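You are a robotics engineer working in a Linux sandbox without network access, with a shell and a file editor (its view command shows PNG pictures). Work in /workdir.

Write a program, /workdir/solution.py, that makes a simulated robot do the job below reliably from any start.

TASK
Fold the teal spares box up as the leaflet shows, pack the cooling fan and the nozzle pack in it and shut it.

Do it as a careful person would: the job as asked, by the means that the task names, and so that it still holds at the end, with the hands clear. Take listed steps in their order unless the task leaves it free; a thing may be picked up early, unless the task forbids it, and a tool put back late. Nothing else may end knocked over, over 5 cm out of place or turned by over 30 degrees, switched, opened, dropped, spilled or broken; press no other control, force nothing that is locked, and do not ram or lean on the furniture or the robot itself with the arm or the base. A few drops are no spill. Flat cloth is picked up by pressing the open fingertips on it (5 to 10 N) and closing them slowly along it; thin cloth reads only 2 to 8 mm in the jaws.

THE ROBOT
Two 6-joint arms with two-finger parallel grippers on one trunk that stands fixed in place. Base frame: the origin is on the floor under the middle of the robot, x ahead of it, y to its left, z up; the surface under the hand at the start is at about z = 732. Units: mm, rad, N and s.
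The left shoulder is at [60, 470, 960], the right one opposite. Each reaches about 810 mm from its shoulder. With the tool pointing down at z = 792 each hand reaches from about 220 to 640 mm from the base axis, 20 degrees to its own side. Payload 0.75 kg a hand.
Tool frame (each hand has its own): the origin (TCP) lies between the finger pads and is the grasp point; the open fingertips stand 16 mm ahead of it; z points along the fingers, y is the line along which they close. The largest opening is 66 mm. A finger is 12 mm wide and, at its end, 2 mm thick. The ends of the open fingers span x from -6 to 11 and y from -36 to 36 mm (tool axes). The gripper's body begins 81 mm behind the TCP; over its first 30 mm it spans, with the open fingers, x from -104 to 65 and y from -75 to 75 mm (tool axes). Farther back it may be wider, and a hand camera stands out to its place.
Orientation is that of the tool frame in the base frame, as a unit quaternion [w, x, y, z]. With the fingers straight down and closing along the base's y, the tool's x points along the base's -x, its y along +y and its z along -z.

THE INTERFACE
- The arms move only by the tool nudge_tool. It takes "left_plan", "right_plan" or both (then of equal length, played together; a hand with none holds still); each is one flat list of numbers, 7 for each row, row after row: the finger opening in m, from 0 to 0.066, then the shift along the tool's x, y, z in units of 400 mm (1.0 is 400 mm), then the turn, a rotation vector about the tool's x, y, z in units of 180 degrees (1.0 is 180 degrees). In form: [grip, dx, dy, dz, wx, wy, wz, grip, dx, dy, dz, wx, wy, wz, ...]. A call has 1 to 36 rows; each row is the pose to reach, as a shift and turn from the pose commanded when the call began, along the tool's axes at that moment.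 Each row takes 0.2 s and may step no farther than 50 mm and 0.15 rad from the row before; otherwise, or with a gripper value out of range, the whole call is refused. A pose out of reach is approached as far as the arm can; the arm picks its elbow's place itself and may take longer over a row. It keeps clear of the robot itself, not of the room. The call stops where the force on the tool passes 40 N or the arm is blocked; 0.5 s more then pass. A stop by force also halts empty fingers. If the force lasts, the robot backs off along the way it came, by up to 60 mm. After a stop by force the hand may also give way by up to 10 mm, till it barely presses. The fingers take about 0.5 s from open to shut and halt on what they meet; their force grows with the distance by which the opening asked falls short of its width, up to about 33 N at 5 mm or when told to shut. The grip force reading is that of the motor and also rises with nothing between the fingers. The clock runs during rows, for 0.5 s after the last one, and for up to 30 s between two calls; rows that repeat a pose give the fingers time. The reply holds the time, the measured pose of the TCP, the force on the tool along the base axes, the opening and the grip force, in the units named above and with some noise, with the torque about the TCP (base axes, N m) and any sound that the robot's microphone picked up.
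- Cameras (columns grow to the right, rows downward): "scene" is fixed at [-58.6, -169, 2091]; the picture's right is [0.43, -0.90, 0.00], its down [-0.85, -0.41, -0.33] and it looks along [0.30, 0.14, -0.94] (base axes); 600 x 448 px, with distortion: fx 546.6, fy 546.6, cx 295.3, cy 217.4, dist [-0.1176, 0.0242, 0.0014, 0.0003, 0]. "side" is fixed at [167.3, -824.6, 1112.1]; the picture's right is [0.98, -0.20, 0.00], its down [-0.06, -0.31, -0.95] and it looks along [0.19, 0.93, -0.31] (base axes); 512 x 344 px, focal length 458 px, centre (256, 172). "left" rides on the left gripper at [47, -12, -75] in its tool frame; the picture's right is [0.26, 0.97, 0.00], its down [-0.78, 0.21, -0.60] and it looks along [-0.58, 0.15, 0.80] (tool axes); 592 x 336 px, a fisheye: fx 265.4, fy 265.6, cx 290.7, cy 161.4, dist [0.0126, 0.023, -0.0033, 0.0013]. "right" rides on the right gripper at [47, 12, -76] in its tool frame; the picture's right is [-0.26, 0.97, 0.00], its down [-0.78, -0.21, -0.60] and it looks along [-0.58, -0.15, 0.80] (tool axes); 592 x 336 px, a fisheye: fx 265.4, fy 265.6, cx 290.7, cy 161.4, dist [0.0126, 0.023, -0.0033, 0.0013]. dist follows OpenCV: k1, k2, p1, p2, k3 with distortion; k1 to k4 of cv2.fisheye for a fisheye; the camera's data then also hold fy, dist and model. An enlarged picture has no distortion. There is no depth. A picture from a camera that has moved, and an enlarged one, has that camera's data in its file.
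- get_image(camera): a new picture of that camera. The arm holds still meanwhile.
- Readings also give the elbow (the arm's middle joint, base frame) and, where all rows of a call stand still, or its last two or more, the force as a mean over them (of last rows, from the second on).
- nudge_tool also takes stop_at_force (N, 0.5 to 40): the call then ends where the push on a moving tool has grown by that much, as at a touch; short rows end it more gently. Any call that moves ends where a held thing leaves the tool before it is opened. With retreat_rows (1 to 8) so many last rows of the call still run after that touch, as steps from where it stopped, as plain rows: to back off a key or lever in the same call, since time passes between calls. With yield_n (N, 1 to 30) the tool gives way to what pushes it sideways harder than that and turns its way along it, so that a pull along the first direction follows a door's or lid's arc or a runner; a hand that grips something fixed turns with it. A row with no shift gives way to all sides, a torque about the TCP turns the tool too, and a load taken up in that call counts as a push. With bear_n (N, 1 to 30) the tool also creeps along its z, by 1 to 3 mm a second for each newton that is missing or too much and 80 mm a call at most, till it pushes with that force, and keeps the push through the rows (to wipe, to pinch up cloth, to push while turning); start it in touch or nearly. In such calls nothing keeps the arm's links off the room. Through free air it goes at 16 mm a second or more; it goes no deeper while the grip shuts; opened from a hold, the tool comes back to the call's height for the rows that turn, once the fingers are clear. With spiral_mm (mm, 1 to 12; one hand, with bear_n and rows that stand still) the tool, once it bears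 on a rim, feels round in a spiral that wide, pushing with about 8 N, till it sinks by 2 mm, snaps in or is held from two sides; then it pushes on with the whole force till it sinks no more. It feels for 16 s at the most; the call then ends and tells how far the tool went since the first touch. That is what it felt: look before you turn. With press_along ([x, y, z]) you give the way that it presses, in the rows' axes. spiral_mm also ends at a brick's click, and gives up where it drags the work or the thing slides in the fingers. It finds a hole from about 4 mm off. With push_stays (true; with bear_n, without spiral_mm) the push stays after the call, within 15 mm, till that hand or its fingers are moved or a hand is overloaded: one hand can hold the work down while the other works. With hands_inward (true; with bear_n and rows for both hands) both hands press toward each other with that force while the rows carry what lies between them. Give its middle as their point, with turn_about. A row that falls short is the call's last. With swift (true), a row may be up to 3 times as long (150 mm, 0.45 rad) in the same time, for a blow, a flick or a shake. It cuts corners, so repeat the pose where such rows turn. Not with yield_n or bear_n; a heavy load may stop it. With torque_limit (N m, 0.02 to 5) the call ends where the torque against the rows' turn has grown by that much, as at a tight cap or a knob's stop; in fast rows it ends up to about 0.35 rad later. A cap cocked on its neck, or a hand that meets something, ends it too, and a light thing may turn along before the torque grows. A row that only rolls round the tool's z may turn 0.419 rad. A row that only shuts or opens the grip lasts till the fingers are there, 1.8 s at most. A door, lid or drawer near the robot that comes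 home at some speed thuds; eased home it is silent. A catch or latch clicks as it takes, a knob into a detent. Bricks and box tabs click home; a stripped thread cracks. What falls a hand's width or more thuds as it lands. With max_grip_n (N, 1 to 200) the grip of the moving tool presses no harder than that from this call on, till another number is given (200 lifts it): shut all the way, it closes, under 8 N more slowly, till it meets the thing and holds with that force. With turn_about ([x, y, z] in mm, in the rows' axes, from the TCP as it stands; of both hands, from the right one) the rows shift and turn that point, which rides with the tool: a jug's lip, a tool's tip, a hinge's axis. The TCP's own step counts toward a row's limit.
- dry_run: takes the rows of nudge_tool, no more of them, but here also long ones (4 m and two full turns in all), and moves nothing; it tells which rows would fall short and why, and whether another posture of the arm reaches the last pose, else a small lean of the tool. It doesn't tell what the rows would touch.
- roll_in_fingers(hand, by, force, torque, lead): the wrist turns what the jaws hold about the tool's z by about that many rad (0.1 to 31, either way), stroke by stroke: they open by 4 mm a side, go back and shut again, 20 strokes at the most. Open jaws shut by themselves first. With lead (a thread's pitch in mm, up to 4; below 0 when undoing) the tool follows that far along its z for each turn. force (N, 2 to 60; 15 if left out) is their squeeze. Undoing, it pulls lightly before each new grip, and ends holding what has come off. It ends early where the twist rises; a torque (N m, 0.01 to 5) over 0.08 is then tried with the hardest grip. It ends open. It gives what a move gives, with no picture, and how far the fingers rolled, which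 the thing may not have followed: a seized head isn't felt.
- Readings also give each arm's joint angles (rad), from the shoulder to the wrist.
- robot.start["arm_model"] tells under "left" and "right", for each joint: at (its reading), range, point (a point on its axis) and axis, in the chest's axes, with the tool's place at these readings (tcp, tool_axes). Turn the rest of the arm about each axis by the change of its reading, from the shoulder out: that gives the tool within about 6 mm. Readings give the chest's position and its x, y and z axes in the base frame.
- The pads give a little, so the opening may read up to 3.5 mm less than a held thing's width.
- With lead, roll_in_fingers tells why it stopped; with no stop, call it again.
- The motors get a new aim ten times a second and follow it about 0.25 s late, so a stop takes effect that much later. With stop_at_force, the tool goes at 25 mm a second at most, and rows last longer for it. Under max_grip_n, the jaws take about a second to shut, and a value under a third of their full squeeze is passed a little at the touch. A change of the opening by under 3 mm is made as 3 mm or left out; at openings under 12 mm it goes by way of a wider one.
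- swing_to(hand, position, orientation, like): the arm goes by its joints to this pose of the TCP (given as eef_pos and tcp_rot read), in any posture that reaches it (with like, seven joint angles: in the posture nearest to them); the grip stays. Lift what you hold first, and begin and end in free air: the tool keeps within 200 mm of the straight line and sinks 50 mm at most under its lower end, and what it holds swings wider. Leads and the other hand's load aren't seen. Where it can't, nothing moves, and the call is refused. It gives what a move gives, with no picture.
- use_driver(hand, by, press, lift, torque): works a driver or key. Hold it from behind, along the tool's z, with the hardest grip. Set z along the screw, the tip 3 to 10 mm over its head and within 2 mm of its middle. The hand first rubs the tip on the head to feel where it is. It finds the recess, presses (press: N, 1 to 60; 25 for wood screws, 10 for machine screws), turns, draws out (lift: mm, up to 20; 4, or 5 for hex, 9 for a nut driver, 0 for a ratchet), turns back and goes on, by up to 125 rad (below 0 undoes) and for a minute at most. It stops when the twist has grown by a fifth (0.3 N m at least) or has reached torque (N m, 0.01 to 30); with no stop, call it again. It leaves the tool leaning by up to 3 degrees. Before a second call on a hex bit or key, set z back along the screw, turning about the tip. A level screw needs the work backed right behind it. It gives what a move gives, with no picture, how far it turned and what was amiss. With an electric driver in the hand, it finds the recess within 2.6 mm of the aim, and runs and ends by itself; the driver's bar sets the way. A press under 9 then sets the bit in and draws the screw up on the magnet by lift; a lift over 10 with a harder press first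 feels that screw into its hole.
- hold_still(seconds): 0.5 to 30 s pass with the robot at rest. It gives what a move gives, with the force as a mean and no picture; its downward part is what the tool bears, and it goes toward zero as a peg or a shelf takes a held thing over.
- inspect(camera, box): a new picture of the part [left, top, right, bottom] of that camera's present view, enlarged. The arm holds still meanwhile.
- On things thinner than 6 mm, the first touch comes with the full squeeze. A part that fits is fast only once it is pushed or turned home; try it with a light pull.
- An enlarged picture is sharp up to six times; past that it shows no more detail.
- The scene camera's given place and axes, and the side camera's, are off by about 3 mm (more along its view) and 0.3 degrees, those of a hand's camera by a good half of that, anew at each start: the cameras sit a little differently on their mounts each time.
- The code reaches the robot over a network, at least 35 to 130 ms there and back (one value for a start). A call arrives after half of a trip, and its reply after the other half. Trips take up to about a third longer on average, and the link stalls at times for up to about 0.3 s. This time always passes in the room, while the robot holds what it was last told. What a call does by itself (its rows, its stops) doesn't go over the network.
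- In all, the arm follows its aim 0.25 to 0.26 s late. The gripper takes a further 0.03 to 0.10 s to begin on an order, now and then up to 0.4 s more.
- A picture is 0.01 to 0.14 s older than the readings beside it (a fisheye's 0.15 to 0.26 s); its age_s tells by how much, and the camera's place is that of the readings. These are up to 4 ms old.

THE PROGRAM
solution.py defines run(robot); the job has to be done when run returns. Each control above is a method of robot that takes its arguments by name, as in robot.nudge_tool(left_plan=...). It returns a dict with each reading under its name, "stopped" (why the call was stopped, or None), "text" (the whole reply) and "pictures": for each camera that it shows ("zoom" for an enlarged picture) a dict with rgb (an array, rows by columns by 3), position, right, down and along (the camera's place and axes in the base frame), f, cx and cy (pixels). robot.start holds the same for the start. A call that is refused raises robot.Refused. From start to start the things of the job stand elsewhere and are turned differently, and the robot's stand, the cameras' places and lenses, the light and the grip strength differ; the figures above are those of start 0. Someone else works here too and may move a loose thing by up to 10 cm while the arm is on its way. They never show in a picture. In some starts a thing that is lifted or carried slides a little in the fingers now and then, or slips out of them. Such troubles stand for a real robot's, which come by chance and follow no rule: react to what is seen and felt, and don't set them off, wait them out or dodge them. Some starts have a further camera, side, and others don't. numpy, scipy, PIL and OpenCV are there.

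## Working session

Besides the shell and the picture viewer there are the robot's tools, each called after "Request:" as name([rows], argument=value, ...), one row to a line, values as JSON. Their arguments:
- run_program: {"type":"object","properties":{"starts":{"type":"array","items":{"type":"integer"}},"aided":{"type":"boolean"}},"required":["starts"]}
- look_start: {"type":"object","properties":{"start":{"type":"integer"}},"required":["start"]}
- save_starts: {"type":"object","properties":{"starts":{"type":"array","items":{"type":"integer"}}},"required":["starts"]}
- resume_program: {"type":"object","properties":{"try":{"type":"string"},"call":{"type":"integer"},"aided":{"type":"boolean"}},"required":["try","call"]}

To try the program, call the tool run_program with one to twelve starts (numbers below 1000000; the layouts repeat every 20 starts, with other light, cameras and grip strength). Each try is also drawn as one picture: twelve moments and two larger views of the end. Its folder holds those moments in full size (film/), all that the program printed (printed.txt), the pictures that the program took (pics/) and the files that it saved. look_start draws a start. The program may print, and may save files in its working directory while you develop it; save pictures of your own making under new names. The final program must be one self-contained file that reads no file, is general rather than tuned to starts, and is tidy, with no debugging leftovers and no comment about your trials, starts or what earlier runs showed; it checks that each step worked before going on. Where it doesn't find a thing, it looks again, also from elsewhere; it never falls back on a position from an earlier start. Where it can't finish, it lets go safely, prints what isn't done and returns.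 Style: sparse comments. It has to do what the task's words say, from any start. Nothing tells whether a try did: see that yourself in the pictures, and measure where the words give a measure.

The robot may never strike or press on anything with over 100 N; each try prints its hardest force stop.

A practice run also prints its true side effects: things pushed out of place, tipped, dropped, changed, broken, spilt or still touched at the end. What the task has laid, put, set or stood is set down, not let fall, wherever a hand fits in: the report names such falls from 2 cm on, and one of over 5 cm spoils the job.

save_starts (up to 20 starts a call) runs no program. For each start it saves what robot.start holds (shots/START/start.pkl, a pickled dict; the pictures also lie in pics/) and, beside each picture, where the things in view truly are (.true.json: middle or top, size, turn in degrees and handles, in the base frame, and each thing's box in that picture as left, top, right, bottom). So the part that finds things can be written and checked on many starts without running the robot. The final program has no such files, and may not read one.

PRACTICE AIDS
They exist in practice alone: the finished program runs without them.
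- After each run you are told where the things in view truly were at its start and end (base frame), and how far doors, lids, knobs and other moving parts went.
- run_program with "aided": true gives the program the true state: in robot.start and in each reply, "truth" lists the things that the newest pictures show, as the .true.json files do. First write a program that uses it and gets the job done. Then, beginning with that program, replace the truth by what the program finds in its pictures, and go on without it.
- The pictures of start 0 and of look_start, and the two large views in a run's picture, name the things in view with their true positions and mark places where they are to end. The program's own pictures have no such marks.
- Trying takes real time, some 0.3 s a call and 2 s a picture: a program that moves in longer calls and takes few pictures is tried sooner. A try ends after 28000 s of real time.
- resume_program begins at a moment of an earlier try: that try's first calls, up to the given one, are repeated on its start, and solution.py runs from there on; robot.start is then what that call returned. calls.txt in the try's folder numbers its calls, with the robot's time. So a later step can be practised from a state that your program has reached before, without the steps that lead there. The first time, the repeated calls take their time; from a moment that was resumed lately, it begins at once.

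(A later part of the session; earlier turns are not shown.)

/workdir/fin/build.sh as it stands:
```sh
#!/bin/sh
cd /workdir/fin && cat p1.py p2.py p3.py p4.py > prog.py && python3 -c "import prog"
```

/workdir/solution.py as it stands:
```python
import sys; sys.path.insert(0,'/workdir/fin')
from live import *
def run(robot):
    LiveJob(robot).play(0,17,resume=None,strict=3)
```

```bash
cd /workdir; ls; cat h.sh; cat lg.sh; wc -l fin/*.py
```

```text
fin
h.sh
lg.sh
mont.py
pics
runs
shots
solution.py
src
start0
v
#!/bin/sh
# h.sh first last [resume] [strict]
R=None; [ -n "$3" ] && [ "$3" != "-" ] && R="'$3'"
cat > /workdir/solution.py <<EOF
import sys; sys.path.insert(0,'/workdir/fin')
from live import *
def run(robot):
    LiveJob(robot).play($1,$2,resume=$R,strict=${4:-2})
EOF
/workdir/fin/build.sh
#!/bin/sh
# lg.sh run [from step] [to step]: full log between steps;   lg.sh run s : summary only
for d in /workdir/runs/$1*; do f=$d/log.txt
if [ "$2" = s ]; then echo "== $(basename $d)"; grep -E '^(STEP|FAILED|RETRY|GAVE|   NOTE)|ERR.*: -?(1[4-9]|[2-9][0-9]|1[0-9][0-9])[,}]|sup 0\.[0-5]' $f | grep -v 'left the tool' | cut -c1-170 | awk '/^STEP/{printf "%s(%s) ", $2, $(NF-2); s=1; next} {if(s) print ""; s=0; print} END{print ""}'
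else awk -v a=${2:-0} -v b=${3:-99} '/^STEP/{k=$2} k>=a&&k<=b' $f | cut -c1-170; fi; done
    33 fin/chk.py
    55 fin/dryrun.py
     6 fin/ed.py
    91 fin/live.py
   380 fin/p1.py
   297 fin/p2.py
   277 fin/p3.py
   541 fin/p4.py
  1495 fin/prog.py
    26 fin/reachmap.py
    23 fin/t1.py
    15 fin/t2.py
    13 fin/t3.py
    20 fin/t4.py
    19 fin/t6.py
    16 fin/t7.py
     8 fin/t8.py
    23 fin/t9.py
  3338 total
```

```bash
cd /workdir/fin; cat p3.py
```

```text
def table_top(view, box):
    """A map's cells, and the even surface round the blank among them."""
    places, rgb = view.from_above((170, -620), (820, 680), 2.5)
    shade = cv2.GaussianBlur(np.log(np.nan_to_num(rgb, nan=1e3) + 10), (0, 0), 1.2)
    even = (np.hypot(*np.gradient(shade, axis=(0, 1))).max(-1) < 0.022) & (tealness(rgb) < 0.15)
    labels = cv2.connectedComponents(even.astype(np.uint8), connectivity=4)[1]
    close = norm(places - box.frame.at((0, 60, 0))[:2]) < 290
    warm = rgb[..., 1] > np.maximum(0.8 * rgb[..., 0], rgb[..., 2])
    counts = np.bincount(labels[even & close & warm], minlength=2)
    return places, np.isin(labels, np.flatnonzero(counts > max(0.15 * counts.max(), 1)))


# The job

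# Where the box lies best (x, y, heading) for each stage of the work.
FOR_SIDES, FOR_FRONT, FOR_LOCK, FOR_LID = STOPS = np.array([(408, 22, 160), (412, 22, 169), (405, -10, 172),
                                                            (410, -5, 184)])
MIDDLE = np.array([400, 0, TABLE])
SURVEY = [((-30, -60, 130), 50, 75, 0), ((-20, -90, 100), 50, 80, 70), ((20, 40, 110), 55, 55, 40),
          ((10, -30, 80), 85, 55, -20), ((-40, -60, 100), 55, 80, -70), ((40, -60, 100), 25, 55, -40)]
CAMERA_SPREAD = np.array([3.5, 3.5, 5, 0.35, 0.35, 0.35])


def true_hand(arm, reading, offsets, mount):
    q, p, R = reading
    (p0, R0), (p1, R1) = arm.tool(q), arm.tool(q + offsets)
    return Frame(p + p1 - p0, R1 @ R0.T @ R).sub(mount[:3], rot(mount[3:]))


class Shot:
    """A picture from a hand's camera with that arm's readings."""

    def __init__(self, rig, arm):
        self.picture = rig.call('get_image', camera=arm.name)['pictures'][arm.name]
        self.arm, self.reading, self.width = arm, (arm.read_q, arm.read_p, arm.read_R), arm.width

    def hand(self):
        return true_hand(self.arm, self.reading, self.arm.offsets, self.arm.mount)

    def view(self):
        hand, (_, p, R) = self.hand(), self.reading
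        return View(self.picture, hand.sub(axes=R.T).sub(-p), [hand.at(f) for f in fingers(self.width)])


def camera_shift(shots):
    """How far a hand's camera is off its given place, from the fingertips' corners in its pictures."""
    view, hand = View(shots[0].picture, Frame((0, 0, 0), EYE)), Frame(*shots[0].reading[1:])
    shade = np.log(np.max([shot.picture['rgb'] for shot in shots], (0, 3)) + np.float32(10))
    tips, seen = block((8,), (-33, 33), (16,)), []
    for tip in tips:
        corner, *sides = view.project(hand.at(tip + [(0, 0, 0), (-5, 0, 0), (1.5, 2 * np.sign(tip[1]), -5)]))
        x, y = corner.round().astype(int) - 22
        patch = shade[y:y + 45, x:x + 45]
        patch = np.clip(patch - np.percentile(patch, 5), 0, 0.9).astype(np.float32)
        dark = np.argwhere(patch < 0.45)[:, ::-1]
        point = dark[(dark @ unit(corner - sides).sum(0)).argmax()].clip(1, 43)
        seen.append(cv2.cornerSubPix(patch, np.float32([[point]]), (5, 5), (1, 1), (3, 30, 0.01))[0, 0] + (x, y))
    best = least_squares(lambda shift: (view.project(hand.at(tips - shift)) - seen).ravel(), np.zeros(3))
    return best.x if norm(best.fun) < 2.5 and norm(best.x) < 12 else None


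class Bench:
    """The arms, the cameras and what is known of the box and the things."""

    def __init__(self, robot):
        self.rig = Rig(robot)
        self.go, self.move, self.wait = self.rig.go, self.rig.move, self.rig.wait
        self.scene = robot.start['pictures']['scene']
        self.correction = Frame((0, 0, 0), EYE)
        self.box, self.loose, self.parked = None, set(), {}
        self.front_arm, self.lid_arm = self.rig.arms

    def clear(self, *arms):
        """Let go, back out and swing the hands over the robot's own plate, out of the camera's way."""
        for arm in arms or self.rig.arms:
            if self.parked.get(arm) is arm.order:
                continue
            if arm.tip[2] < TABLE + 190:
                loose = arm.goal.but(grip=min(arm.width + 16, 66) if arm.goal.grip < arm.width - 1 else None)
                out = loose.but(-45 * loose.R[:, 2])
                up = out.but(Z * max(TABLE + 190 - out.p[2], 0))
                self.go(arm, *map(arm.in_reach, (loose, loose, out, up)), speed=130, max_grip_n=200)
            self.rig.swing(arm, Pose((70, -220 * arm.sign, 950), aim(88 * arm.sign, 85), arm.goal.grip))
            self.parked[arm] = arm.order

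    def approach(self, arm, pose, hold=1):
        """Come down to a pose from high above it."""
        high = arm.in_reach(pose.but(Z * max(TABLE + 190 - pose.p[2], 0)))
        self.go(arm, high, pose, speed=180, turn=45, hold=hold)

    def overview(self, points=None, margin=20):
        """A picture from the scene camera, enlarged on the points if any are given."""
        if points is None:
            picture = self.rig.call('get_image', camera='scene')['pictures']['scene']
        else:
            spread = (points[:, None] + block(*[(-margin, margin)] * 2, (0,))).reshape(-1, 3)
            pixels = View(self.scene, self.correction).project(spread)
            whole, low, high = np.array(self.scene['rgb'].shape[1::-1]), pixels.min(0), pixels.max(0)
            size = np.clip(((high - low) / whole).max(), 1 / 6, 1) * whole
            corner = np.clip((low + high - size) / 2, 0, whole - size)
            picture = self.rig.call('inspect', camera='scene', box=[int(x) for x in (*corner, *corner + size)])
            picture = picture['pictures']['zoom']
        return View(picture, self.correction, [solid for arm in self.rig.arms for solid in arm.solids()])

    def refine(self, view, box, unknown):
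        spread = np.r_[20, 20, 8, [4 * (name in self.loose) for name in NAMES[1:]], np.zeros(6)]
        if unknown:
            box = fit(view, box, np.r_[box.state, np.zeros(6)], spread, (18, 9, 4))[0]
            for name in unknown:
                box = scan(view, box, name)
        box, _, support = fit(view, box, np.r_[box.state, np.zeros(6)], spread, (6, 3) if unknown else (18, 9, 4))
        return support, box

    def look(self, *unknown):
        """Measure the box anew, the creases named at any angle; returns how far it has shifted."""
        before = self.box
        self.loose.update(unknown)
        view = self.overview(np.vstack(before.outlines()))
        support, box = self.refine(view, before, unknown)
        if support < 0.6:
            box = search(self.overview(), before, 150, range(-45, 46, 3))
            other = self.refine(self.overview(np.vstack(box.outlines())), box, unknown)
            support, box = other if other[0] > support else self.refine(view, before, unknown)
        if support < 0.3:
            raise Failed('the box cannot be made out')
        self.box = box
        return norm(box.edge_points() - box.moved(before.place).edge_points()).max()

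    def find_blank(self):
        """Find the flat blank, first with the arms parked and then with each turned aside."""
        for aside in (None, *self.rig.arms):
            self.clear()
            if aside:
                self.rig.swing(aside, Pose((330, -420 * aside.sign, 960), aim(0, 85), 66))
            flat = Box(np.r_[450, 50, np.zeros(len(NAMES))], 1)
            box = search(self.overview(), flat, 280, range(0, 360, 3))
            x, y, heading = box.place
            if abs(wrap(heading)) < 90:
                box = Box(np.r_[x, -y, wrap(-heading) + 180, box.state[3:]], -1)
            view = self.overview(np.vstack(box.outlines()))
            spread = np.r_[50, 50, 20, np.zeros(len(NAMES) - 1), CAMERA_SPREAD]
            self.box, slip, support = fit(view, box, np.r_[box.state, np.zeros(6)], spread, (14, 7, 3, 3))
            if support > 0.5:
                self.correction = view.correction(slip)
                self.front_arm, self.lid_arm = self.rig.arms[::self.box.mirror]
                return
        raise GaveUp('the flat box was not found')

    def survey(self, arm):
        """Pictures of the blank from several poses of one hand, each with the blank's place at the time."""
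        for _ in range(3):
            shots = []
            for offset, heading, pitch, roll in SURVEY:
                self.go(arm, Pose(MIDDLE + offset * np.array([1, arm.sign, 1]),
                                  aim(heading * arm.sign, pitch, roll * arm.sign), 66), speed=180, turn=40, hold=3)
                shots.append((Shot(self.rig, arm), self.box))
            self.clear()
            if self.look() < 2:
                return shots
        raise GaveUp('the box does not lie still')

    def calibrate(self):
        """Find the joints' offsets and the cameras' errors that make all pictures of the blank agree."""
        shots = [shot for arm in self.rig.arms for shot in self.survey(arm)]
        spread = np.r_[np.tile(np.repeat([3, 3, 2, 0.25], 3), 2), 5, 5, 0.3]
        prior = np.zeros(len(spread))
        for first, arm in zip((6, 18), self.rig.arms):
            shift = camera_shift([shot for shot, _ in shots if shot.arm is arm])
            if shift is not None:
                prior[first:first + 3], spread[first:first + 3] = shift, 0.4
        values, seen = prior, {}

        def drift(x):
            return Frame((x[24], x[25], 0), EYE).about(MIDDLE, Rz(x[26]))

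        def errors(x):
            parts, world = [(x - prior) / spread], drift(x)
            for shot, hand in seen.items():
                own = x[:24].reshape(2, 2, 6)[self.rig.arms.index(shot.arm)]
                model = true_hand(shot.arm, shot.reading, *own)
                parts += [(model.origin - world.at(hand.origin)) / 0.8,
                          rotvec(model.axes @ (world.axes @ hand.axes).T) / 0.27]
            return np.concatenate(parts)

        for shot, box in shots * 2:
            view = shot.view()
            reaches = (10, 5, 3) if shot in seen else (40, 30, 20, 12, 6, 3)
            slack = np.r_[np.zeros(len(box.state)), 20, 20, 20, 5, 5, 5]
            _, slip, support = fit(view, box, np.r_[box.state, np.zeros(6)], slack, reaches)
            if support > 0.55:
                hand = shot.hand()
                seen[shot] = view.correction(slip).sub(hand.origin, hand.axes)
                values = least_squares(errors, values, x_scale=spread, loss='soft_l1', f_scale=2, max_nfev=8).x
                for arm, own in zip(self.rig.arms, values[:24].reshape(2, 2, 6)):
                    arm.offsets, arm.mount = own
        if min(sum(shot.arm is arm for shot in seen) for arm in self.rig.arms) < 3:
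            raise GaveUp('the hands could not be measured against the blank')
        for arm in self.rig.arms:
            arm.settle(66)
        self.correction = drift(values).sub(self.correction.origin, self.correction.axes)
        self.look()

    def confirm(self, slack=15):
        if self.look() > slack:
            raise Failed('the box was moved')

    def press(self, arm, spot, headings, pitches, force, grip=60, above=70, turn=0):
        """Hold the box down with two fingertips at a spot of its own frame, turned by turn."""
        def path(heading, pitch):
            touch = self.box.frame.sub(Z / 2, Rz(turn)).pose(spot, aim(heading, pitch), grip, point=HEEL)
            return [touch.but(Z * above), touch.but(Z * 12), touch, touch, touch.but(force=-Z * force)]
        choice = arm.choose(path, headings, pitches)
        self.go(arm, path(*choice)[0], speed=180, turn=45)
        self.confirm()
        self.go(arm, *path(*choice), speed=60)
        self.look()

    def take_card(self, arm, low=0.8, high=7):
        self.go(arm, arm.goal.but(grip=0), hold=4)
        if not low < arm.width < high:
            raise Failed('the card is not in the grip')

    def drag(self, goal):
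        """Slide the blank over the table under the fingertips of both hands."""
        spots = {self.front_arm: (-80, (125, 110, 140, 95)), self.lid_arm: (160, (-100, -85, -115, -70))}
        frames = [self.box.moved(place).frame for place in np.linspace(self.box.place, goal, 5)]
        paths = {}
        for arm, (v, headings) in spots.items():
            def path(heading, pitch):
                return [frame.pose((0, v, 3.5), aim(heading, pitch), 20, point=HEEL) for frame in frames]
            paths[arm] = path(*arm.choose(path, headings, (60, 50, 42, 70, 80)))
        self.move({arm: [path[0].but(Z * 80)] for arm, path in paths.items()}, speed=180, turn=45)
        if self.look() > 8:
            return
        self.move({arm: [path[0].but(Z * 12), path[0], path[0], path[0].but(force=-Z * 7)]
                   for arm, path in paths.items()}, speed=60)
        self.move({arm: [pose.but(force=3 * unit(path[-1].p - path[0].p) - Z * 7) for pose in path]
                   for arm, path in paths.items()}, speed=60, turn=20, hold=2)
        self.move({arm: [arm.goal.but(force=-Z * 5), arm.goal.but()] for arm in paths})

    def haul(self, goal):
        """Slide the box over the table by one of its sides."""
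        frames = [self.box.moved(place).frame for place in np.linspace(self.box.place, goal, 5)]

        def path(arm, su, pitch):
            R = aim(90 if arm is self.front_arm else -90, pitch)
            along = [frame.pose((su * 86.5, 0, 30), R, 0) for frame in frames]
            return [along[0].but(Z * 70, 40), along[0].but(grip=40), *along, along[-1].but(Z * 70, 30)]

        def merit(choice):
            arm, _, pitch = choice
            return arm.ease(path(*choice)) - abs(pitch - 80) / 10

        choice = max(product((self.front_arm, self.lid_arm), (1, -1), (88, 80, 72, 64)), key=merit)
        arm, (hover, take, *along, leave) = choice[0], path(*choice)
        self.approach(arm, hover)
        if self.look() > 8:
            return
        self.go(arm, take, speed=80)
        self.take_card(arm)
        self.go(arm, *(pose.but(force=-Z * 2) for pose in along), speed=70, turn=20, hold=2)
        self.go(arm, along[-1].but(grip=30), leave)

    def bring(self, goal, slack=9):
        """See that the box lies within slack (mm at its walls) of the goal."""
        for _ in range(6):
            way = goal - self.box.place
            if norm(way * (1, 1, 2.5)) < slack:
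                return
            slide = self.haul if self.box['front wall'] > 20 else self.drag
            slide(self.box.place + way * min(1, 55 / max(abs(way[2]), 1)))
            self.clear()
            self.look()
        if norm((goal - self.box.place) * (1, 1, 2.5)) > 2 * slack:
            raise Failed('the box could not be slid into place')
```

```bash
cd /workdir/fin; cat p4.py
```

```text
def lid_frame(frame, slope):
    """The frame of the lid, at its crease, with the back wall raised by slope."""
    return frame.sub((0, 71.6, HALF_CARD), Rx(slope)).sub((0, 53, 0))


def on_flap(lid, fold, grip=0, out=16, pull=0):
    """A grip on the flap from beyond its free edge."""
    return lid.sub((0, 133, 0), Rx(fold)).pose((0, out, 0), Rx(90), grip, (0, pull, 0))


def on_far_side(frame, grip=0, z=24, down=0, forward=0):
    return frame.sub((-86.5, 18, HALF_CARD), Ry(2)).pose((0, 0, z), aim(-90, 62), grip, (0, -forward, -down))


class Folder(Bench):
    def expect(self, angles):
        self.box = self.box.bent(angles)

    def fold_side(self, su, attempt):
        """Lift the side's edge by friction, get a finger under it and bend it far past upright."""
        holder, worker = (self.lid_arm, self.front_arm)[::su]
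        self.bring(FOR_SIDES - 6 * attempt * X)
        self.press(holder, (20, -20, 3), (100, 90, 110, 120), (52, 47, 58), 18, turn=90 + 90 * su)
        holding, across = holder.goal, -su * self.box.frame.axes[:, 0]

        def finger(p, ramp, force=(0, 0, 0)):
            crease = self.box.frame.sub(axes=Rz(90 + 90 * su)).sub((-86.5, 10, HALF_CARD))
            return crease.pose(p, Ry(ramp) @ aim(-90, pitch), 66, force, (8.5, -33, 16))

        def lift(angle, push, ahead=0):
            inward, up = Ry(angle)[:, 0], Ry(angle)[:, 2]
            return finger(ahead * X - 53 * inward, angle / 2 - 8,
                          push * inward + np.interp(angle, (0, 5, 20), (-2, 0.5, 2)) * up)

        def arc(angle, push=3):
            inward, up = Ry(angle)[:, 0], Ry(angle)[:, 2]
            depth = (Ry(70)[:, 0] if angle < 70 else inward) * min(9, 3 + angle / 4)
            return finger(-53 * inward - HALF_CARD * up + depth + Y * np.interp(angle, (40, 120), (0, 25)), -15,
                          push * min(angle / 60, 1) * up + np.interp(angle, (20, 50), (5, 0)) * inward)

        def outline(choice):
            nonlocal pitch
            pitch = choice
            return [finger((-60, 0, 50), -8), finger((-60, 0, 0), -15), arc(60), arc(141), arc(70).but(Z * 50)]

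        pitch, = worker.choose(outline, (62, 55, 70, 48, 78))
        self.go(worker, finger((-60, 0, 50), -8), speed=180, turn=45)
        for push in np.array([9, 11, 13]) + attempt:
            self.go(worker, finger((-60, 0, 0), -8), finger((-60, 0, 0), -8, -3 * Z), speed=60)
            self.move({worker: [lift(0, push)], holder: [holding.but(force=holding.force - across * push / 2.5)]},
                      speed=20)
            ahead = np.clip(worker.miss @ across - 2, 0, 4)
            self.go(worker, *(lift(angle, push, ahead) for angle in np.linspace(0, 32, 7)), speed=50, hold=0)
            caught = worker.miss @ across < 9
            self.move({worker: [finger((-62, 0, 28), -8)], holder: [holding]}, speed=80)
            self.look()
            if caught:
                break
        self.go(worker, finger((-60, 0, 20), -15), finger((-60, 0, 0), -15), finger((-60, 0, 0), -15, -2 * Z),
                speed=60)
        self.go(worker, arc(6), speed=25)
        self.go(worker, *map(arc, np.linspace(6, 141, 14)), speed=45)
        self.wait(8)
        self.go(worker, *(arc(angle, 0) for angle in np.linspace(141, 68, 6)), speed=70)
        self.expect({f'{ENDS[su]} side': 82})

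    def fold_ear(self, su, sv, attempt):
        """Sweep an ear inward with one finger, then pinch it against its side so that it stays in."""
        holder, worker = (self.front_arm, self.lid_arm)[::sv]
        self.bring(FOR_FRONT, 12)
        self.press(holder, (0, 106, 3), (-90, -80, -100), (60, 52, 68, 76), 14, above=80, turn=90 + 90 * sv)
        corner = self.box.frame.sub(axes=np.diag([-su, -sv, 1])).sub((-86.5, -68.3, 0))

        def path(pitch, steep, lean):
            def outer(u, v, z=9, grip=66):
                return corner.pose((u, v, z), Ry(-7) @ aim(90, pitch), grip, point=(7, grip / 2, 16))

            def inner(u, v, heading, grip, z=11):
                return corner.pose((u, v, z), Ry(lean) @ aim(heading, steep), grip, point=(2.5, -grip / 2, 16))
            gap = 18 - min(attempt, 2)
            return [outer(-22, -42, 75), outer(-22, -42, 25), outer(-8, -43), outer(4, -44), outer(20, -40),
                    outer(33, -28, 9, 52), outer(41, -10, 10, 46), outer(42, 2, 11, 46), outer(38, -30, 11, 46),
                    outer(34, -56, 12, 46), inner(24, -54, 88, 56), inner(27, -36, 88, 56), inner(37, -18, 88, 66),
                    inner(41, 0, 85, 66), inner(41, 8, 84, 62), inner(39, 20, 84, 50), inner(31, 31, 85, 34),
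                    inner(gap - HALF_CARD, 38, 86, gap), inner(30, 31, 85, 34), inner(40, 16, 85, 46),
                    inner(42, -10, 85, 58), inner(42, -12, 85, 62, 80)]

        poses = path(*worker.choose(path, (62, 56, 68, 50, 75, 82), (66, 60, 72, 54, 80), (0, 4, 8)))
        self.go(worker, poses[0], speed=180, turn=45)
        self.go(worker, *poses[1:11], speed=70)
        self.go(worker, *poses[11:15], speed=60)
        self.go(worker, *poses[15:18], speed=40)
        self.wait(7)
        self.go(worker, *poses[18:], speed=60)
        self.expect({f'{ENDS[su]} {WALLS[sv]} ear': 95})

    def hold_far_side(self):
        self.go(self.lid_arm, on_far_side(self.box.frame, 40, 90), speed=180, turn=45)
        self.confirm()
        self.go(self.lid_arm, on_far_side(self.box.frame, 40, 90), on_far_side(self.box.frame, 40), speed=80)
        self.take_card(self.lid_arm)
        self.expect({'far side': 91})

    def raise_front(self, attempt):
        """Tip the box back, slip the fingers under the front wall, and raise and curl it."""
        holder, worker = self.lid_arm, self.front_arm
        self.bring(FOR_FRONT, 12)
        self.hold_far_side()
        box = self.box.frame
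        crease = box.sub((-25, -71.6, HALF_CARD), Rz(90))

        def tips(x, z, force=(0, 0, 0), pitch=42):
            return crease.pose((x, 0, z), aim(0, pitch), 24, force)

        def arc(angle):
            c, s = cs(angle)
            radius = np.interp(angle, (10, 55), (92, 76))
            return tips(-radius * c, radius * s, min(angle / 10, 3) * np.array([s, 0, c]))

        def curl(fold, push):
            pitch, panel = 42 + fold / 10, crease.sub((0, 0, 53), Ry(fold))
            gap = HALF_CARD + 5.5 * abs(cs(fold - pitch)[1])
            return panel.pose((-gap, 0, 16), aim(0, pitch - fold), 24, (push, 0, np.interp(fold, (60, 100), (0, 5))))

        self.go(worker, tips(-135, 70), speed=180, turn=45)
        self.move({holder: [on_far_side(box.about((0, 71.6, 4), Rx(-11 - 2 * attempt)))],
                   worker: [tips(-135, 15)]}, speed=50, turn=15)
        self.go(worker, tips(-97, 15), speed=60)
        self.go(holder, on_far_side(box), on_far_side(box, down=14), speed=40, turn=15)
        self.go(worker, *map(arc, np.linspace(10, 82, 10)), speed=60)
        for fold, push in ((0, 6), (20, 10), (45, 12), (70, 14), (88, 15), (102, 15)):
            self.move({worker: [curl(fold, push)], holder: [on_far_side(box, down=14, forward=4)]}, speed=15, hold=0)
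        self.wait(6)
        self.move({worker: [tips(18, 75, pitch=48), tips(-2, 102), tips(-50, 118)], holder: [on_far_side(box)]},
                  speed=60)
        self.expect({'front wall': 49, 'wall top': 47})

    def press_tabs_home(self, clamp):
        """Press on the inner edge of the wall's top, which is found by feel, till both tabs click."""
        arm, v = self.lid_arm, -65.5
        for _ in range(5):
            self.look()
            axes, slid_off = self.box.frame.axes, False
            touch = self.box.frame.pose((-70, v, 58), aim(-100, 64, -20), 0)
            aside = touch.but(axes @ (0, 45, 40))
            self.go(arm, aside, touch.but(Z * 20), touch.but(Z * 10), turn=40, hold=2)
            arm.trim()
            self.go(arm, touch, speed=25, hold=0)
            with suppress(Failed):
                for force in (7, 14, 20, 26, 31):
                    self.move({arm: [touch.but(force=axes @ (0, -0.2, -1) * force)],
                               self.front_arm: [clamp.but(force=-Z * min(force, 14))]}, hold=4)
                    slid_off = arm.miss[2] < -9
                    if slid_off or self.rig.clicks >= 2:
                        break
            self.move({arm: [touch.but(axes @ (0, 20 * slid_off, 5)), aside], self.front_arm: [clamp]})
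            if self.rig.clicks >= 2:
                return
            v += -2.5 if slid_off else 2

    def lock_front(self, attempt):
        """Draw the inner wall over, pinch it to the front wall, and press it down till its tabs click."""
        holder, worker = self.lid_arm, self.front_arm
        if self.box['wall top'] < 25:
            self.raise_front(attempt)
            self.clear()
        self.bring(FOR_FRONT, 50)
        self.hold_far_side()
        self.box = self.box.moved(FOR_LOCK)
        self.go(holder, on_far_side(self.box.frame, down=2), on_far_side(self.box.frame, down=8), speed=50, turn=15)
        self.look()
        face = self.box.frame.sub((8, -71.6 - HALF_CARD, HALF_CARD), Rz(90))

        def astride(x, z, ramp, grip):
            return face.pose((x, 0, z), Ry(ramp) @ aim(90, 62 - ramp / 3), grip, point=(5, grip / 2, 16))

        narrow = [(-99, 91, -25, 44), (-89, 57, -25, 44), (-34, 57, -25, 44), (-18, 55, -22, 44), (-11, 47, -20, 44)]
        wide = [(-68, 91, -35, 66), (-56, 36, -35, 66), (0, 36, -35, 66)]
        approach = [astride(*pose) for pose in (wide if self.box['inner wall'] > 25 else narrow)]
        clamp = face.pose((0, -28, 24), aim(90, 54), 0, point=(5, 5, 16))
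        self.go(worker, *approach[:2], speed=150, turn=45)
        self.go(worker, *approach[2:], speed=50)
        self.go(worker, astride(0, 38, -16, 42), astride(0, 24, -10, 42), speed=40)
        self.go(worker, astride(0, 14, -4, 35), astride(0, 6, 0, 30), astride(0, 5, 0, 24), speed=18, hold=3)
        self.go(worker, astride(0, 8, 0, 12).but(grip=24), speed=15, hold=2)
        self.go(worker, worker.goal.but(grip=3), hold=5)
        self.go(worker, worker.goal.but(grip=17), hold=3)
        self.go(worker, clamp.but(grip=17), speed=30)
        self.go(worker, clamp, hold=5, max_grip_n=12)
        self.expect({'front wall': 90, 'wall top': 72, 'inner wall': 108, 'near side': 88, 'far side': 88,
                     'near front ear': 90, 'far front ear': 90})
        self.go(holder, holder.goal.but(), holder.goal.but(grip=30), holder.goal.but(Z * 70, 30))
        if 6 < worker.width < 13:
            with suppress(Failed):
                self.press_tabs_home(clamp)
        self.clear(holder)
        self.go(worker, clamp.but(grip=24), hold=3, max_grip_n=200)
        self.go(worker, astride(0, 24, -10, 42), *(astride(*pose) for pose in wide[::-1]), speed=70)
        self.expect({'wall top': 90, 'inner wall': 90} if self.rig.clicks else {'wall top': 46, 'inner wall': 60})

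    def seat_front(self, attempt):
        """Press the wall's top down flat, so that the tabs are right home."""
        self.bring(FOR_LID, 25)
        fixed = {'front wall', 'wall top', 'inner wall', 'near side', 'far side', 'near front ear', 'far front ear'}
        self.expect(dict.fromkeys(fixed, 90))
        self.loose -= fixed
        self.press(self.front_arm, (0, -68, 56), (90,), (88, 82, 76), 26, grip=50, above=40)
        self.wait(2)
        if self.rig.clicks < 2:
            raise Failed('the tabs have not clicked')

    def raise_back(self, attempt):
        """Tip the box by its front wall, take the flap, and pull the lid and the back wall upright."""
        holder, worker = self.front_arm, self.lid_arm
        self.bring(FOR_LID, 12)
        box, rest = self.box.frame, self.box['back wall']

        def clasp(tilt, grip=0, z=14, push=0):
            frame = box.about((0, -73, 1), Rx(tilt)).sub((8, -68.3, 0), Rz(90))
            return frame.pose((0, 0, z), aim(90, 62), grip, (0, 0, -push))

        def lid(tilt, slope):
            return lid_frame(box.about((0, -73, 1), Rx(tilt)), slope)

        def arc(slope, pull=0):
            return on_flap(lid(0, slope), np.interp(slope, (45, 97), (0, -10)), pull=pull)

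        tilt = max(22 - 0.7 * rest, 0)
        self.move({holder: [clasp(0, 40, 90)], worker: [on_flap(lid(tilt, rest - 2), 8, 66, 90).but(Z * 60)]},
                  speed=180, turn=45)
        self.confirm(8)
        self.move({holder: [clasp(0, 40)], worker: [on_flap(lid(tilt, rest - 2), 8, 66, 90)]}, speed=80)
        self.take_card(holder, 5, 14)
        self.go(holder, clasp(tilt), turn=15)
        self.go(worker, on_flap(lid(tilt, rest - 2), 8, 66), speed=80)
        self.go(worker, worker.goal.but(grip=0), hold=4)
        if worker.width < 0.8:
            self.go(worker, on_flap(lid(tilt, rest - 2), 8, 66, 90))
            self.go(holder, clasp(0), turn=15)
            raise Failed('the flap is not in the grip')
        shares, slope = np.linspace(1, 0, 5), max(38, rest)
        self.move({holder: [clasp(tilt * t) for t in shares] + [clasp(0, push=10)],
                   worker: [on_flap(lid(tilt * t, slope + (rest - slope) * t), 8 * t, pull=1) for t in shares]},
                  speed=60, turn=15)
        self.go(worker, *(arc(angle, 2) for angle in np.linspace(slope, 97, 9)), speed=90)
        self.wait(7)
        self.go(worker, *map(arc, np.linspace(97, 44, 6)), speed=110)
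        self.go(worker, worker.goal.but(grip=50), on_flap(lid(0, 44), 0, 56, 90))
        self.expect({'back wall': 42})
        self.loose.add('lid')

    def hold_floor(self):
        self.bring(FOR_LID, 25)
        self.press(self.front_arm, (0, -10, 3), (90, 100, 80, 110), (68, 64, 76), 20, above=90)

    def slope(self):
        """The back wall's angle at which a straight lid would have its end where the real one has."""
        return self.box['back wall'] + 0.7 * self.box['lid']

    def fold_wing(self, su, attempt):
        """Turn a wing up in the grip, then push it over and pinch it to the lid so that it stays upright."""
        worker = self.lid_arm
        self.hold_floor()
        c, s = cs(9)
        R = np.array([[su * c, 0, -s], [-su * s, 0, -c], [0, su, 0]])
        gap, start = 19.5 - min(attempt, 2), self.box[f'{ENDS[su]} wing']

        def crease(lift=0):
            return lid_frame(self.box.frame, self.slope() + lift).sub(axes=np.diag([su, 1, 1])).sub((82, 0, 0))

        def grip(fold, opening=0, along=90, lift=0):
            return crease(lift).pose(Ry(-fold) @ (27, along, 0), Ry(-fold) @ R, opening)

        def upper(u, height, opening, roll, along=90):
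            return crease().pose((u, along, height), Ry(roll) @ R, opening, point=(2.5, su * opening / 2, 16))

        self.go(worker, on_flap(lid_frame(self.box.frame, self.slope()), 0, 56, 90), speed=180, turn=45)
        if start < 35:
            self.go(worker, grip(start, 56, 150), speed=120)
            self.go(worker, grip(start, 56), speed=80)
            self.take_card(worker)
            self.go(worker, *(grip(fold, lift=min(fold / 15, 3)) for fold in np.linspace(start, 102, 5)), turn=35)
            self.wait(3)
            self.go(worker, grip(78, lift=2), grip(55), grip(55, 30), grip(55, 30, 142), turn=35)
        self.go(worker, upper(54, 30, 50, 8, 142), upper(54, 30, 56, 8), turn=45)
        self.go(worker, upper(15, 33, 58, 8), upper(-6, 33, 58, 6), upper(-20, 33, 44, 3), upper(-32, 32, 34, 0),
                speed=40)
        self.go(worker, upper(-38, gap - HALF_CARD, gap, 0), speed=20, hold=3)
        self.wait(7)
        self.go(worker, upper(-36, 52, 58, 0), upper(-36, 52, 58, 0, 150), speed=60)
        self.expect({f'{ENDS[su]} wing': 92})

    def fold_flap(self, attempt):
        worker = self.lid_arm
        self.hold_floor()
        start = self.box['flap']

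        def grip(fold, opening=0, out=24):
            give = 8 * min((fold - start) / 60, 1)
            return on_flap(lid_frame(self.box.frame, self.slope() - give), fold, opening, out)

        self.go(worker, grip(start, 56, 90), speed=180, turn=45)
        self.go(worker, grip(start, 56), speed=100)
        self.take_card(worker)
        self.go(worker, *map(grip, np.linspace(start, 98, 5)), turn=35)
        self.wait(7)
        self.go(worker, grip(80), grip(60), grip(60, 30), grip(60, 30, 80), turn=35)
        self.expect({'back wall': 32, 'lid': 0, 'flap': 57})

    def shut(self, attempt):
        """One hand swings the lid over from behind; the other holds the box and then tucks the flap in."""
        holder, worker = self.front_arm, self.lid_arm
        self.bring(FOR_LID, 25)
        self.press(holder, (0, -68, 56), (90,), (45,), 16, grip=50, above=60)

        def upper(x, z, pitch, grip=56, force=(0, 0, 0)):
            crease = self.box.frame.sub((0, 71.6, HALF_CARD), Rz(-90))
            return crease.pose((x, 0, z), aim(0, pitch, 90), grip, force, (2.5, grip / 2 + HALF_CARD, 16))

        def behind(slope, along, gap, grip=56):
            c, s = cs(slope)
            return upper(-along * c - gap * s, along * s - gap * c, 42, grip)

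        def over(slope, grip=56, push=0, down=0):
            (c, s), pitch = cs(slope), np.interp(slope, (3, 16, 37, 70), (80, 68, 50, 45))
            return upper(52 * c - HALF_CARD * s, 53 + 52 * s + HALF_CARD * c, pitch, grip, (push, 0, -down))

        def tuck(slope, fold, gap=0, push=0):
            pitch = np.interp(fold - slope, (20, 80), (50, 38))
            flap = self.box.frame.sub((0, 71.6, 54.5), Rx(180 - slope)).sub((0, 133, 0), Rx(fold))
            gap += HALF_CARD + 5.5 * abs(cs(fold - slope + pitch)[0])
            return Pose(flap.at((0, 23, -gap)), self.box.frame.axes @ aim(90, pitch), 50, flap.axes[:, 2] * push)

        def shift(v, z):
            return self.box.frame.axes @ (0, v, z)

        self.go(worker, upper(-240, 170, 60), upper(-225, 70, 42), speed=150, turn=45)
        if self.box['lid'] < 25:
            self.go(worker, *(behind(slope, 174, 2 + 12 * max(np.tan(np.radians(64 - slope)), 0))
                              for slope in np.linspace(min(24, self.slope() - 8), 66, 6)), speed=80)
            self.go(worker, behind(76, 145, 2), behind(84, 120, 2), behind(91, 103, 1), speed=70)
            self.go(worker, over(78), over(70, 58), over(52, 58), over(37, 58), speed=35)
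        else:
            self.go(worker, behind(35, 90, 0, 0), behind(50, 60, 4, 0), behind(70, 54, 3, 0), behind(93, 48, 2, 0),
                    speed=60)
            self.go(worker, upper(-3, 59, 42, 14), upper(10, 68, 45, 24), over(37, 58), speed=35)
        self.go(holder, holder.goal.but(), holder.goal.but(shift(-45, 30)), tuck(37, 56).but(shift(-55, 15)))
        self.expect({'back wall': 90, 'lid': 48})
        self.look()
        self.go(holder, tuck(37, 56, 14))
        stages = ((36, 60, 0, 0), (32, 76, 3, 2), (27, 93, 5, 4), (22, 105, 6, 5), (16, 106, 6, 6))
        self.move({holder: [tuck(slope, fold, 0, push) for slope, fold, push, _ in stages],
                   worker: [over(slope, 56, push, down) for slope, _, push, down in stages]}, speed=22, hold=2)
        for down in (6, 10, 14):
            self.go(worker, over(13, 56, 3, down), speed=30, hold=2)
            if worker.miss[2] < 3:
                break
        self.go(holder, holder.goal.but(shift(-30, 25)), speed=40)
        for down in (2, 5, 8, 12):
            self.go(worker, over(4, down=down), speed=30, hold=2)
            if worker.miss[2] < 1.5:
                break
        self.wait(7)
        self.expect({'back wall': 88, 'lid': 90, 'flap': 88, 'near back ear': 90, 'far back ear': 90})

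    def level_lid(self, attempt):
        """Press with one finger on the wall's top and the other on the lid."""
        self.bring(FOR_LID, 40)
        self.press(self.front_arm, (0, -55, 56), (180,), (78, 70, 86, 62), 16, grip=24, above=40)
        self.wait(7)


class Job(Folder):
    def __init__(self, robot):
        super().__init__(robot)
        self.things = [Thing('cooling fan', (40, 40, 20), blackness), Thing('nozzle pack', (56, 38, 18), yellowness)]
        self.table = None

    def on_table(self, places):
        return np.all(places @ self.table[:, :2].T + self.table[:, 2] < 30, -1)

    def locate(self, thing):
        """Find a thing from the scene camera or else from the hands, held over the table."""
        self.clear()
        bounds = (190, -620), (820, 680), 3, self.on_table
        for _, place, _ in thing.candidates(self.overview(), *bounds):
            if thing.find(self.overview(place[None], 90), place):
                return
        for arm, x in product(self.rig.arms, (280, 480)):
            self.rig.swing(arm, Pose((x, -330 * arm.sign, 1000), aim(0, 90), 66))
            self.go(arm, arm.goal.but(grip=66), hold=3)
            view = Shot(self.rig, arm).view()
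            self.clear()
            if any(thing.find(view, place) for _, place, _ in thing.candidates(view, *bounds)):
                return
        raise Failed(f'the {thing.name} was not found')

    def carry(self, thing, target, pitches, height):
        """Take a thing where it lies and set it down at the target, passing over things up to height."""
        arm, card = self.arm_for(thing), self.box.edge_points()[::3]

        def path(quarters, pitch):
            take = Pose(thing.place + Z * 10, aim(thing.heading + 90 * quarters, pitch), 66, point=(2.5, 0, 10))
            put = Pose(target + Z * 10, aim(0, pitch), 0, point=take.point)
            hover = take.but(Z * max(95, height - 25) + 40 * unit(take.R[:, 0] * (1, 1, 0)))
            return [arm.in_reach(hover), take, take.but(Z * height, 0), put.but(Z * height), put]

        def width(quarters, pitch):
            return thing.size[1 - quarters % 2]

        def merit(choice):
            hover, take, *_ = poses = path(*choice)
            room = min(hand_gap(pose, card) for pose in (hover, *(take.but(Z * up) for up in (0, 35, 70, 105))))
            awkward = abs(wrap(thing.heading + 90 * choice[0] - 30 * arm.sign)) / 60
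            return min(arm.ease(poses), room / 2 - 7) - awkward - width(*choice) / 4 + choice[1] / 20

        def check_grip():
            if abs(arm.width - width(*choice)) > 6:
                raise Failed(f'the {thing.name} is not in the grip')

        choice, before = max(product(range(4), pitches), key=merit), thing.heading
        self.approach(arm, path(*choice)[0], hold=3)
        if not thing.find(Shot(self.rig, arm).view(), thing.place):
            raise Failed(f'the {thing.name} was moved')
        period = 90 if thing.size[0] == thing.size[1] else 180
        thing.heading = before + (thing.heading - before + period / 2) % period - period / 2
        _, take, lifted, above, put = path(*choice)
        self.go(arm, take.but(Z * 80), take, speed=80, hold=2)
        self.go(arm, take.but(grip=0), hold=4)
        check_grip()
        self.go(arm, lifted, speed=120)
        check_grip()
        self.go(arm, above, put.but(Z * 25), speed=140, turn=45)
        check_grip()
        self.go(arm, put, put.but(force=-Z * 3), speed=35, hold=2)
        check_grip()
        self.go(arm, put.but(grip=min(width(*choice) + 9, 66)), hold=3)
        self.go(arm, arm.goal.but(Z * 80))
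        thing.place = target

    def arm_for(self, thing):
        return min(self.rig.arms, key=lambda arm: norm(thing.place - arm.shoulder))

    def clearance(self, places):
        """The distance from all that the blank is going to sweep."""
        stops = np.linspace([self.box.place, *STOPS[:-1]], STOPS, 6).reshape(-1, 3)
        swept = np.vstack([self.box.moved(place).edge_points()[::2, :2] for place in stops])
        return cKDTree(swept).query(places[..., :2])[0]

    def set_aside(self, thing):
        """Move a thing to the nearest free spot on the table that the blank will not cover."""
        self.clear()
        places, free = table_top(self.overview(), self.box)
        free |= norm(places - thing.place[:2]) < 45
        room = cv2.distanceTransform(free.astype(np.uint8), cv2.DIST_L2, 5) * 2.5
        outreach = norm(places - self.arm_for(thing).shoulder[:2])
        margins = room - 42, self.clearance(places) - 62, 585 - outreach, places[..., 0] - 290
        merit = np.min(margins, 0).clip(None, 8) - norm(places - thing.place[:2]) / 50
        spot = places[np.unravel_index(merit.argmax(), merit.shape)]
        self.carry(thing, np.array([*spot, TABLE]), (85, 75, 65, 55), 25)

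    def make_room(self, thing, attempt):
        self.locate(thing)
        if self.clearance(thing.place) < 48:
            self.set_aside(thing)
            self.locate(thing)
            if self.clearance(thing.place) < 40:
                raise Failed(f'the {thing.name} is still in the way')

    def pack(self, thing, attempt):
        self.bring(FOR_LID, 25)
        self.locate(thing)
        spot = (38, 15, 3) if self.arm_for(thing) is self.lid_arm else (-22, -8, 3)
        self.carry(thing, self.box.frame.at(spot), (85, 76, 68), 175 if spot[0] > 0 else 75)
        self.clear()
        found = thing.find(self.overview(thing.place[None], 100), thing.place, 90)
        if not found or np.any(np.abs(self.box.frame.local(thing.place)[:2]) > (62, 46)):
            raise Failed(f'the {thing.name} is not seen in the box')

    def steps(self):
        """Each step's name, what does it, and the range that each crease must then be in."""
        steps = [(f'make room for the blank beside the {thing.name}', partial(self.make_room, thing), {})
                 for thing in self.things]
        steps += [(f'fold up the {ENDS[su]} side', partial(self.fold_side, su), {f'{ENDS[su]} side': (72, 100)})
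                  for su in (-1, 1)]
        steps += [(f'fold in the {ENDS[su]} {WALLS[sv]} ear', partial(self.fold_ear, su, sv),
                   {f'{ENDS[su]} {WALLS[sv]} ear': (84, 112)}) for sv in (-1, 1) for su in (-1, 1)]
        steps += [('raise the front wall', self.raise_front, {'front wall': (30, 95)}),
                  ('lock the inner wall', self.lock_front, {'front wall': (83, 97)}),
                  ('press the tabs home', self.seat_front, {}),
                  ('raise the back wall', self.raise_back, {'back wall': (28, 70)})]
        steps += [(f'fold the {ENDS[su]} wing', partial(self.fold_wing, su), {f'{ENDS[su]} wing': (86, 112)})
                  for su in (1, -1)]
        steps += [('fold the flap', self.fold_flap, {'back wall': (15, 70), 'flap': (42, 85)})]
        steps += [(f'pack the {thing.name}', partial(self.pack, thing), {}) for thing in self.things]
        return steps + [('shut the lid', self.shut, {'back wall': (80, 100), 'lid': (76, 115)}),
                        ('press the lid level', self.level_lid, {'back wall': (82, 100), 'lid': (84, 115)})]

    def carry_out(self, name, action, ranges):
        for attempt in range(4):
            troubles = []
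            try:
                action(attempt)
            except Failed as failure:
                troubles.append(str(failure))
            try:
                self.clear()
                self.look(*ranges)
                wrong = [f'the {crease} is at {self.box[crease]:.0f} degrees' for crease, (low, high) in ranges.items()
                         if not low - attempt <= self.box[crease] <= high + attempt]
                if not (wrong if ranges else troubles):
                    return
                troubles += wrong
            except Failed as failure:
                troubles.append(str(failure))
            print(f'Could not {name}: {", ".join(troubles)}.')
        raise GaveUp(f'could not {name}')

    def prepare(self):
        self.find_blank()
        self.calibrate()
        places, top = table_top(self.overview(), self.box)
        self.table = ConvexHull(np.r_[places[top], self.box.edge_points()[:, :2]]).equations

    def do(self):
        left = self.steps()
        try:
            self.prepare()
            while left:
                self.carry_out(*left[0])
                left.pop(0)
            print('The box is folded, packed and shut.')
        except (Failed, GaveUp) as trouble:
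            print(f'Stopped: {trouble}. Not done: {", ".join(name for name, _, _ in left)}.')
            for arm in self.rig.arms:
                with suppress(Failed):
                    self.clear(arm)


def run(robot):
    Job(robot).do()
```

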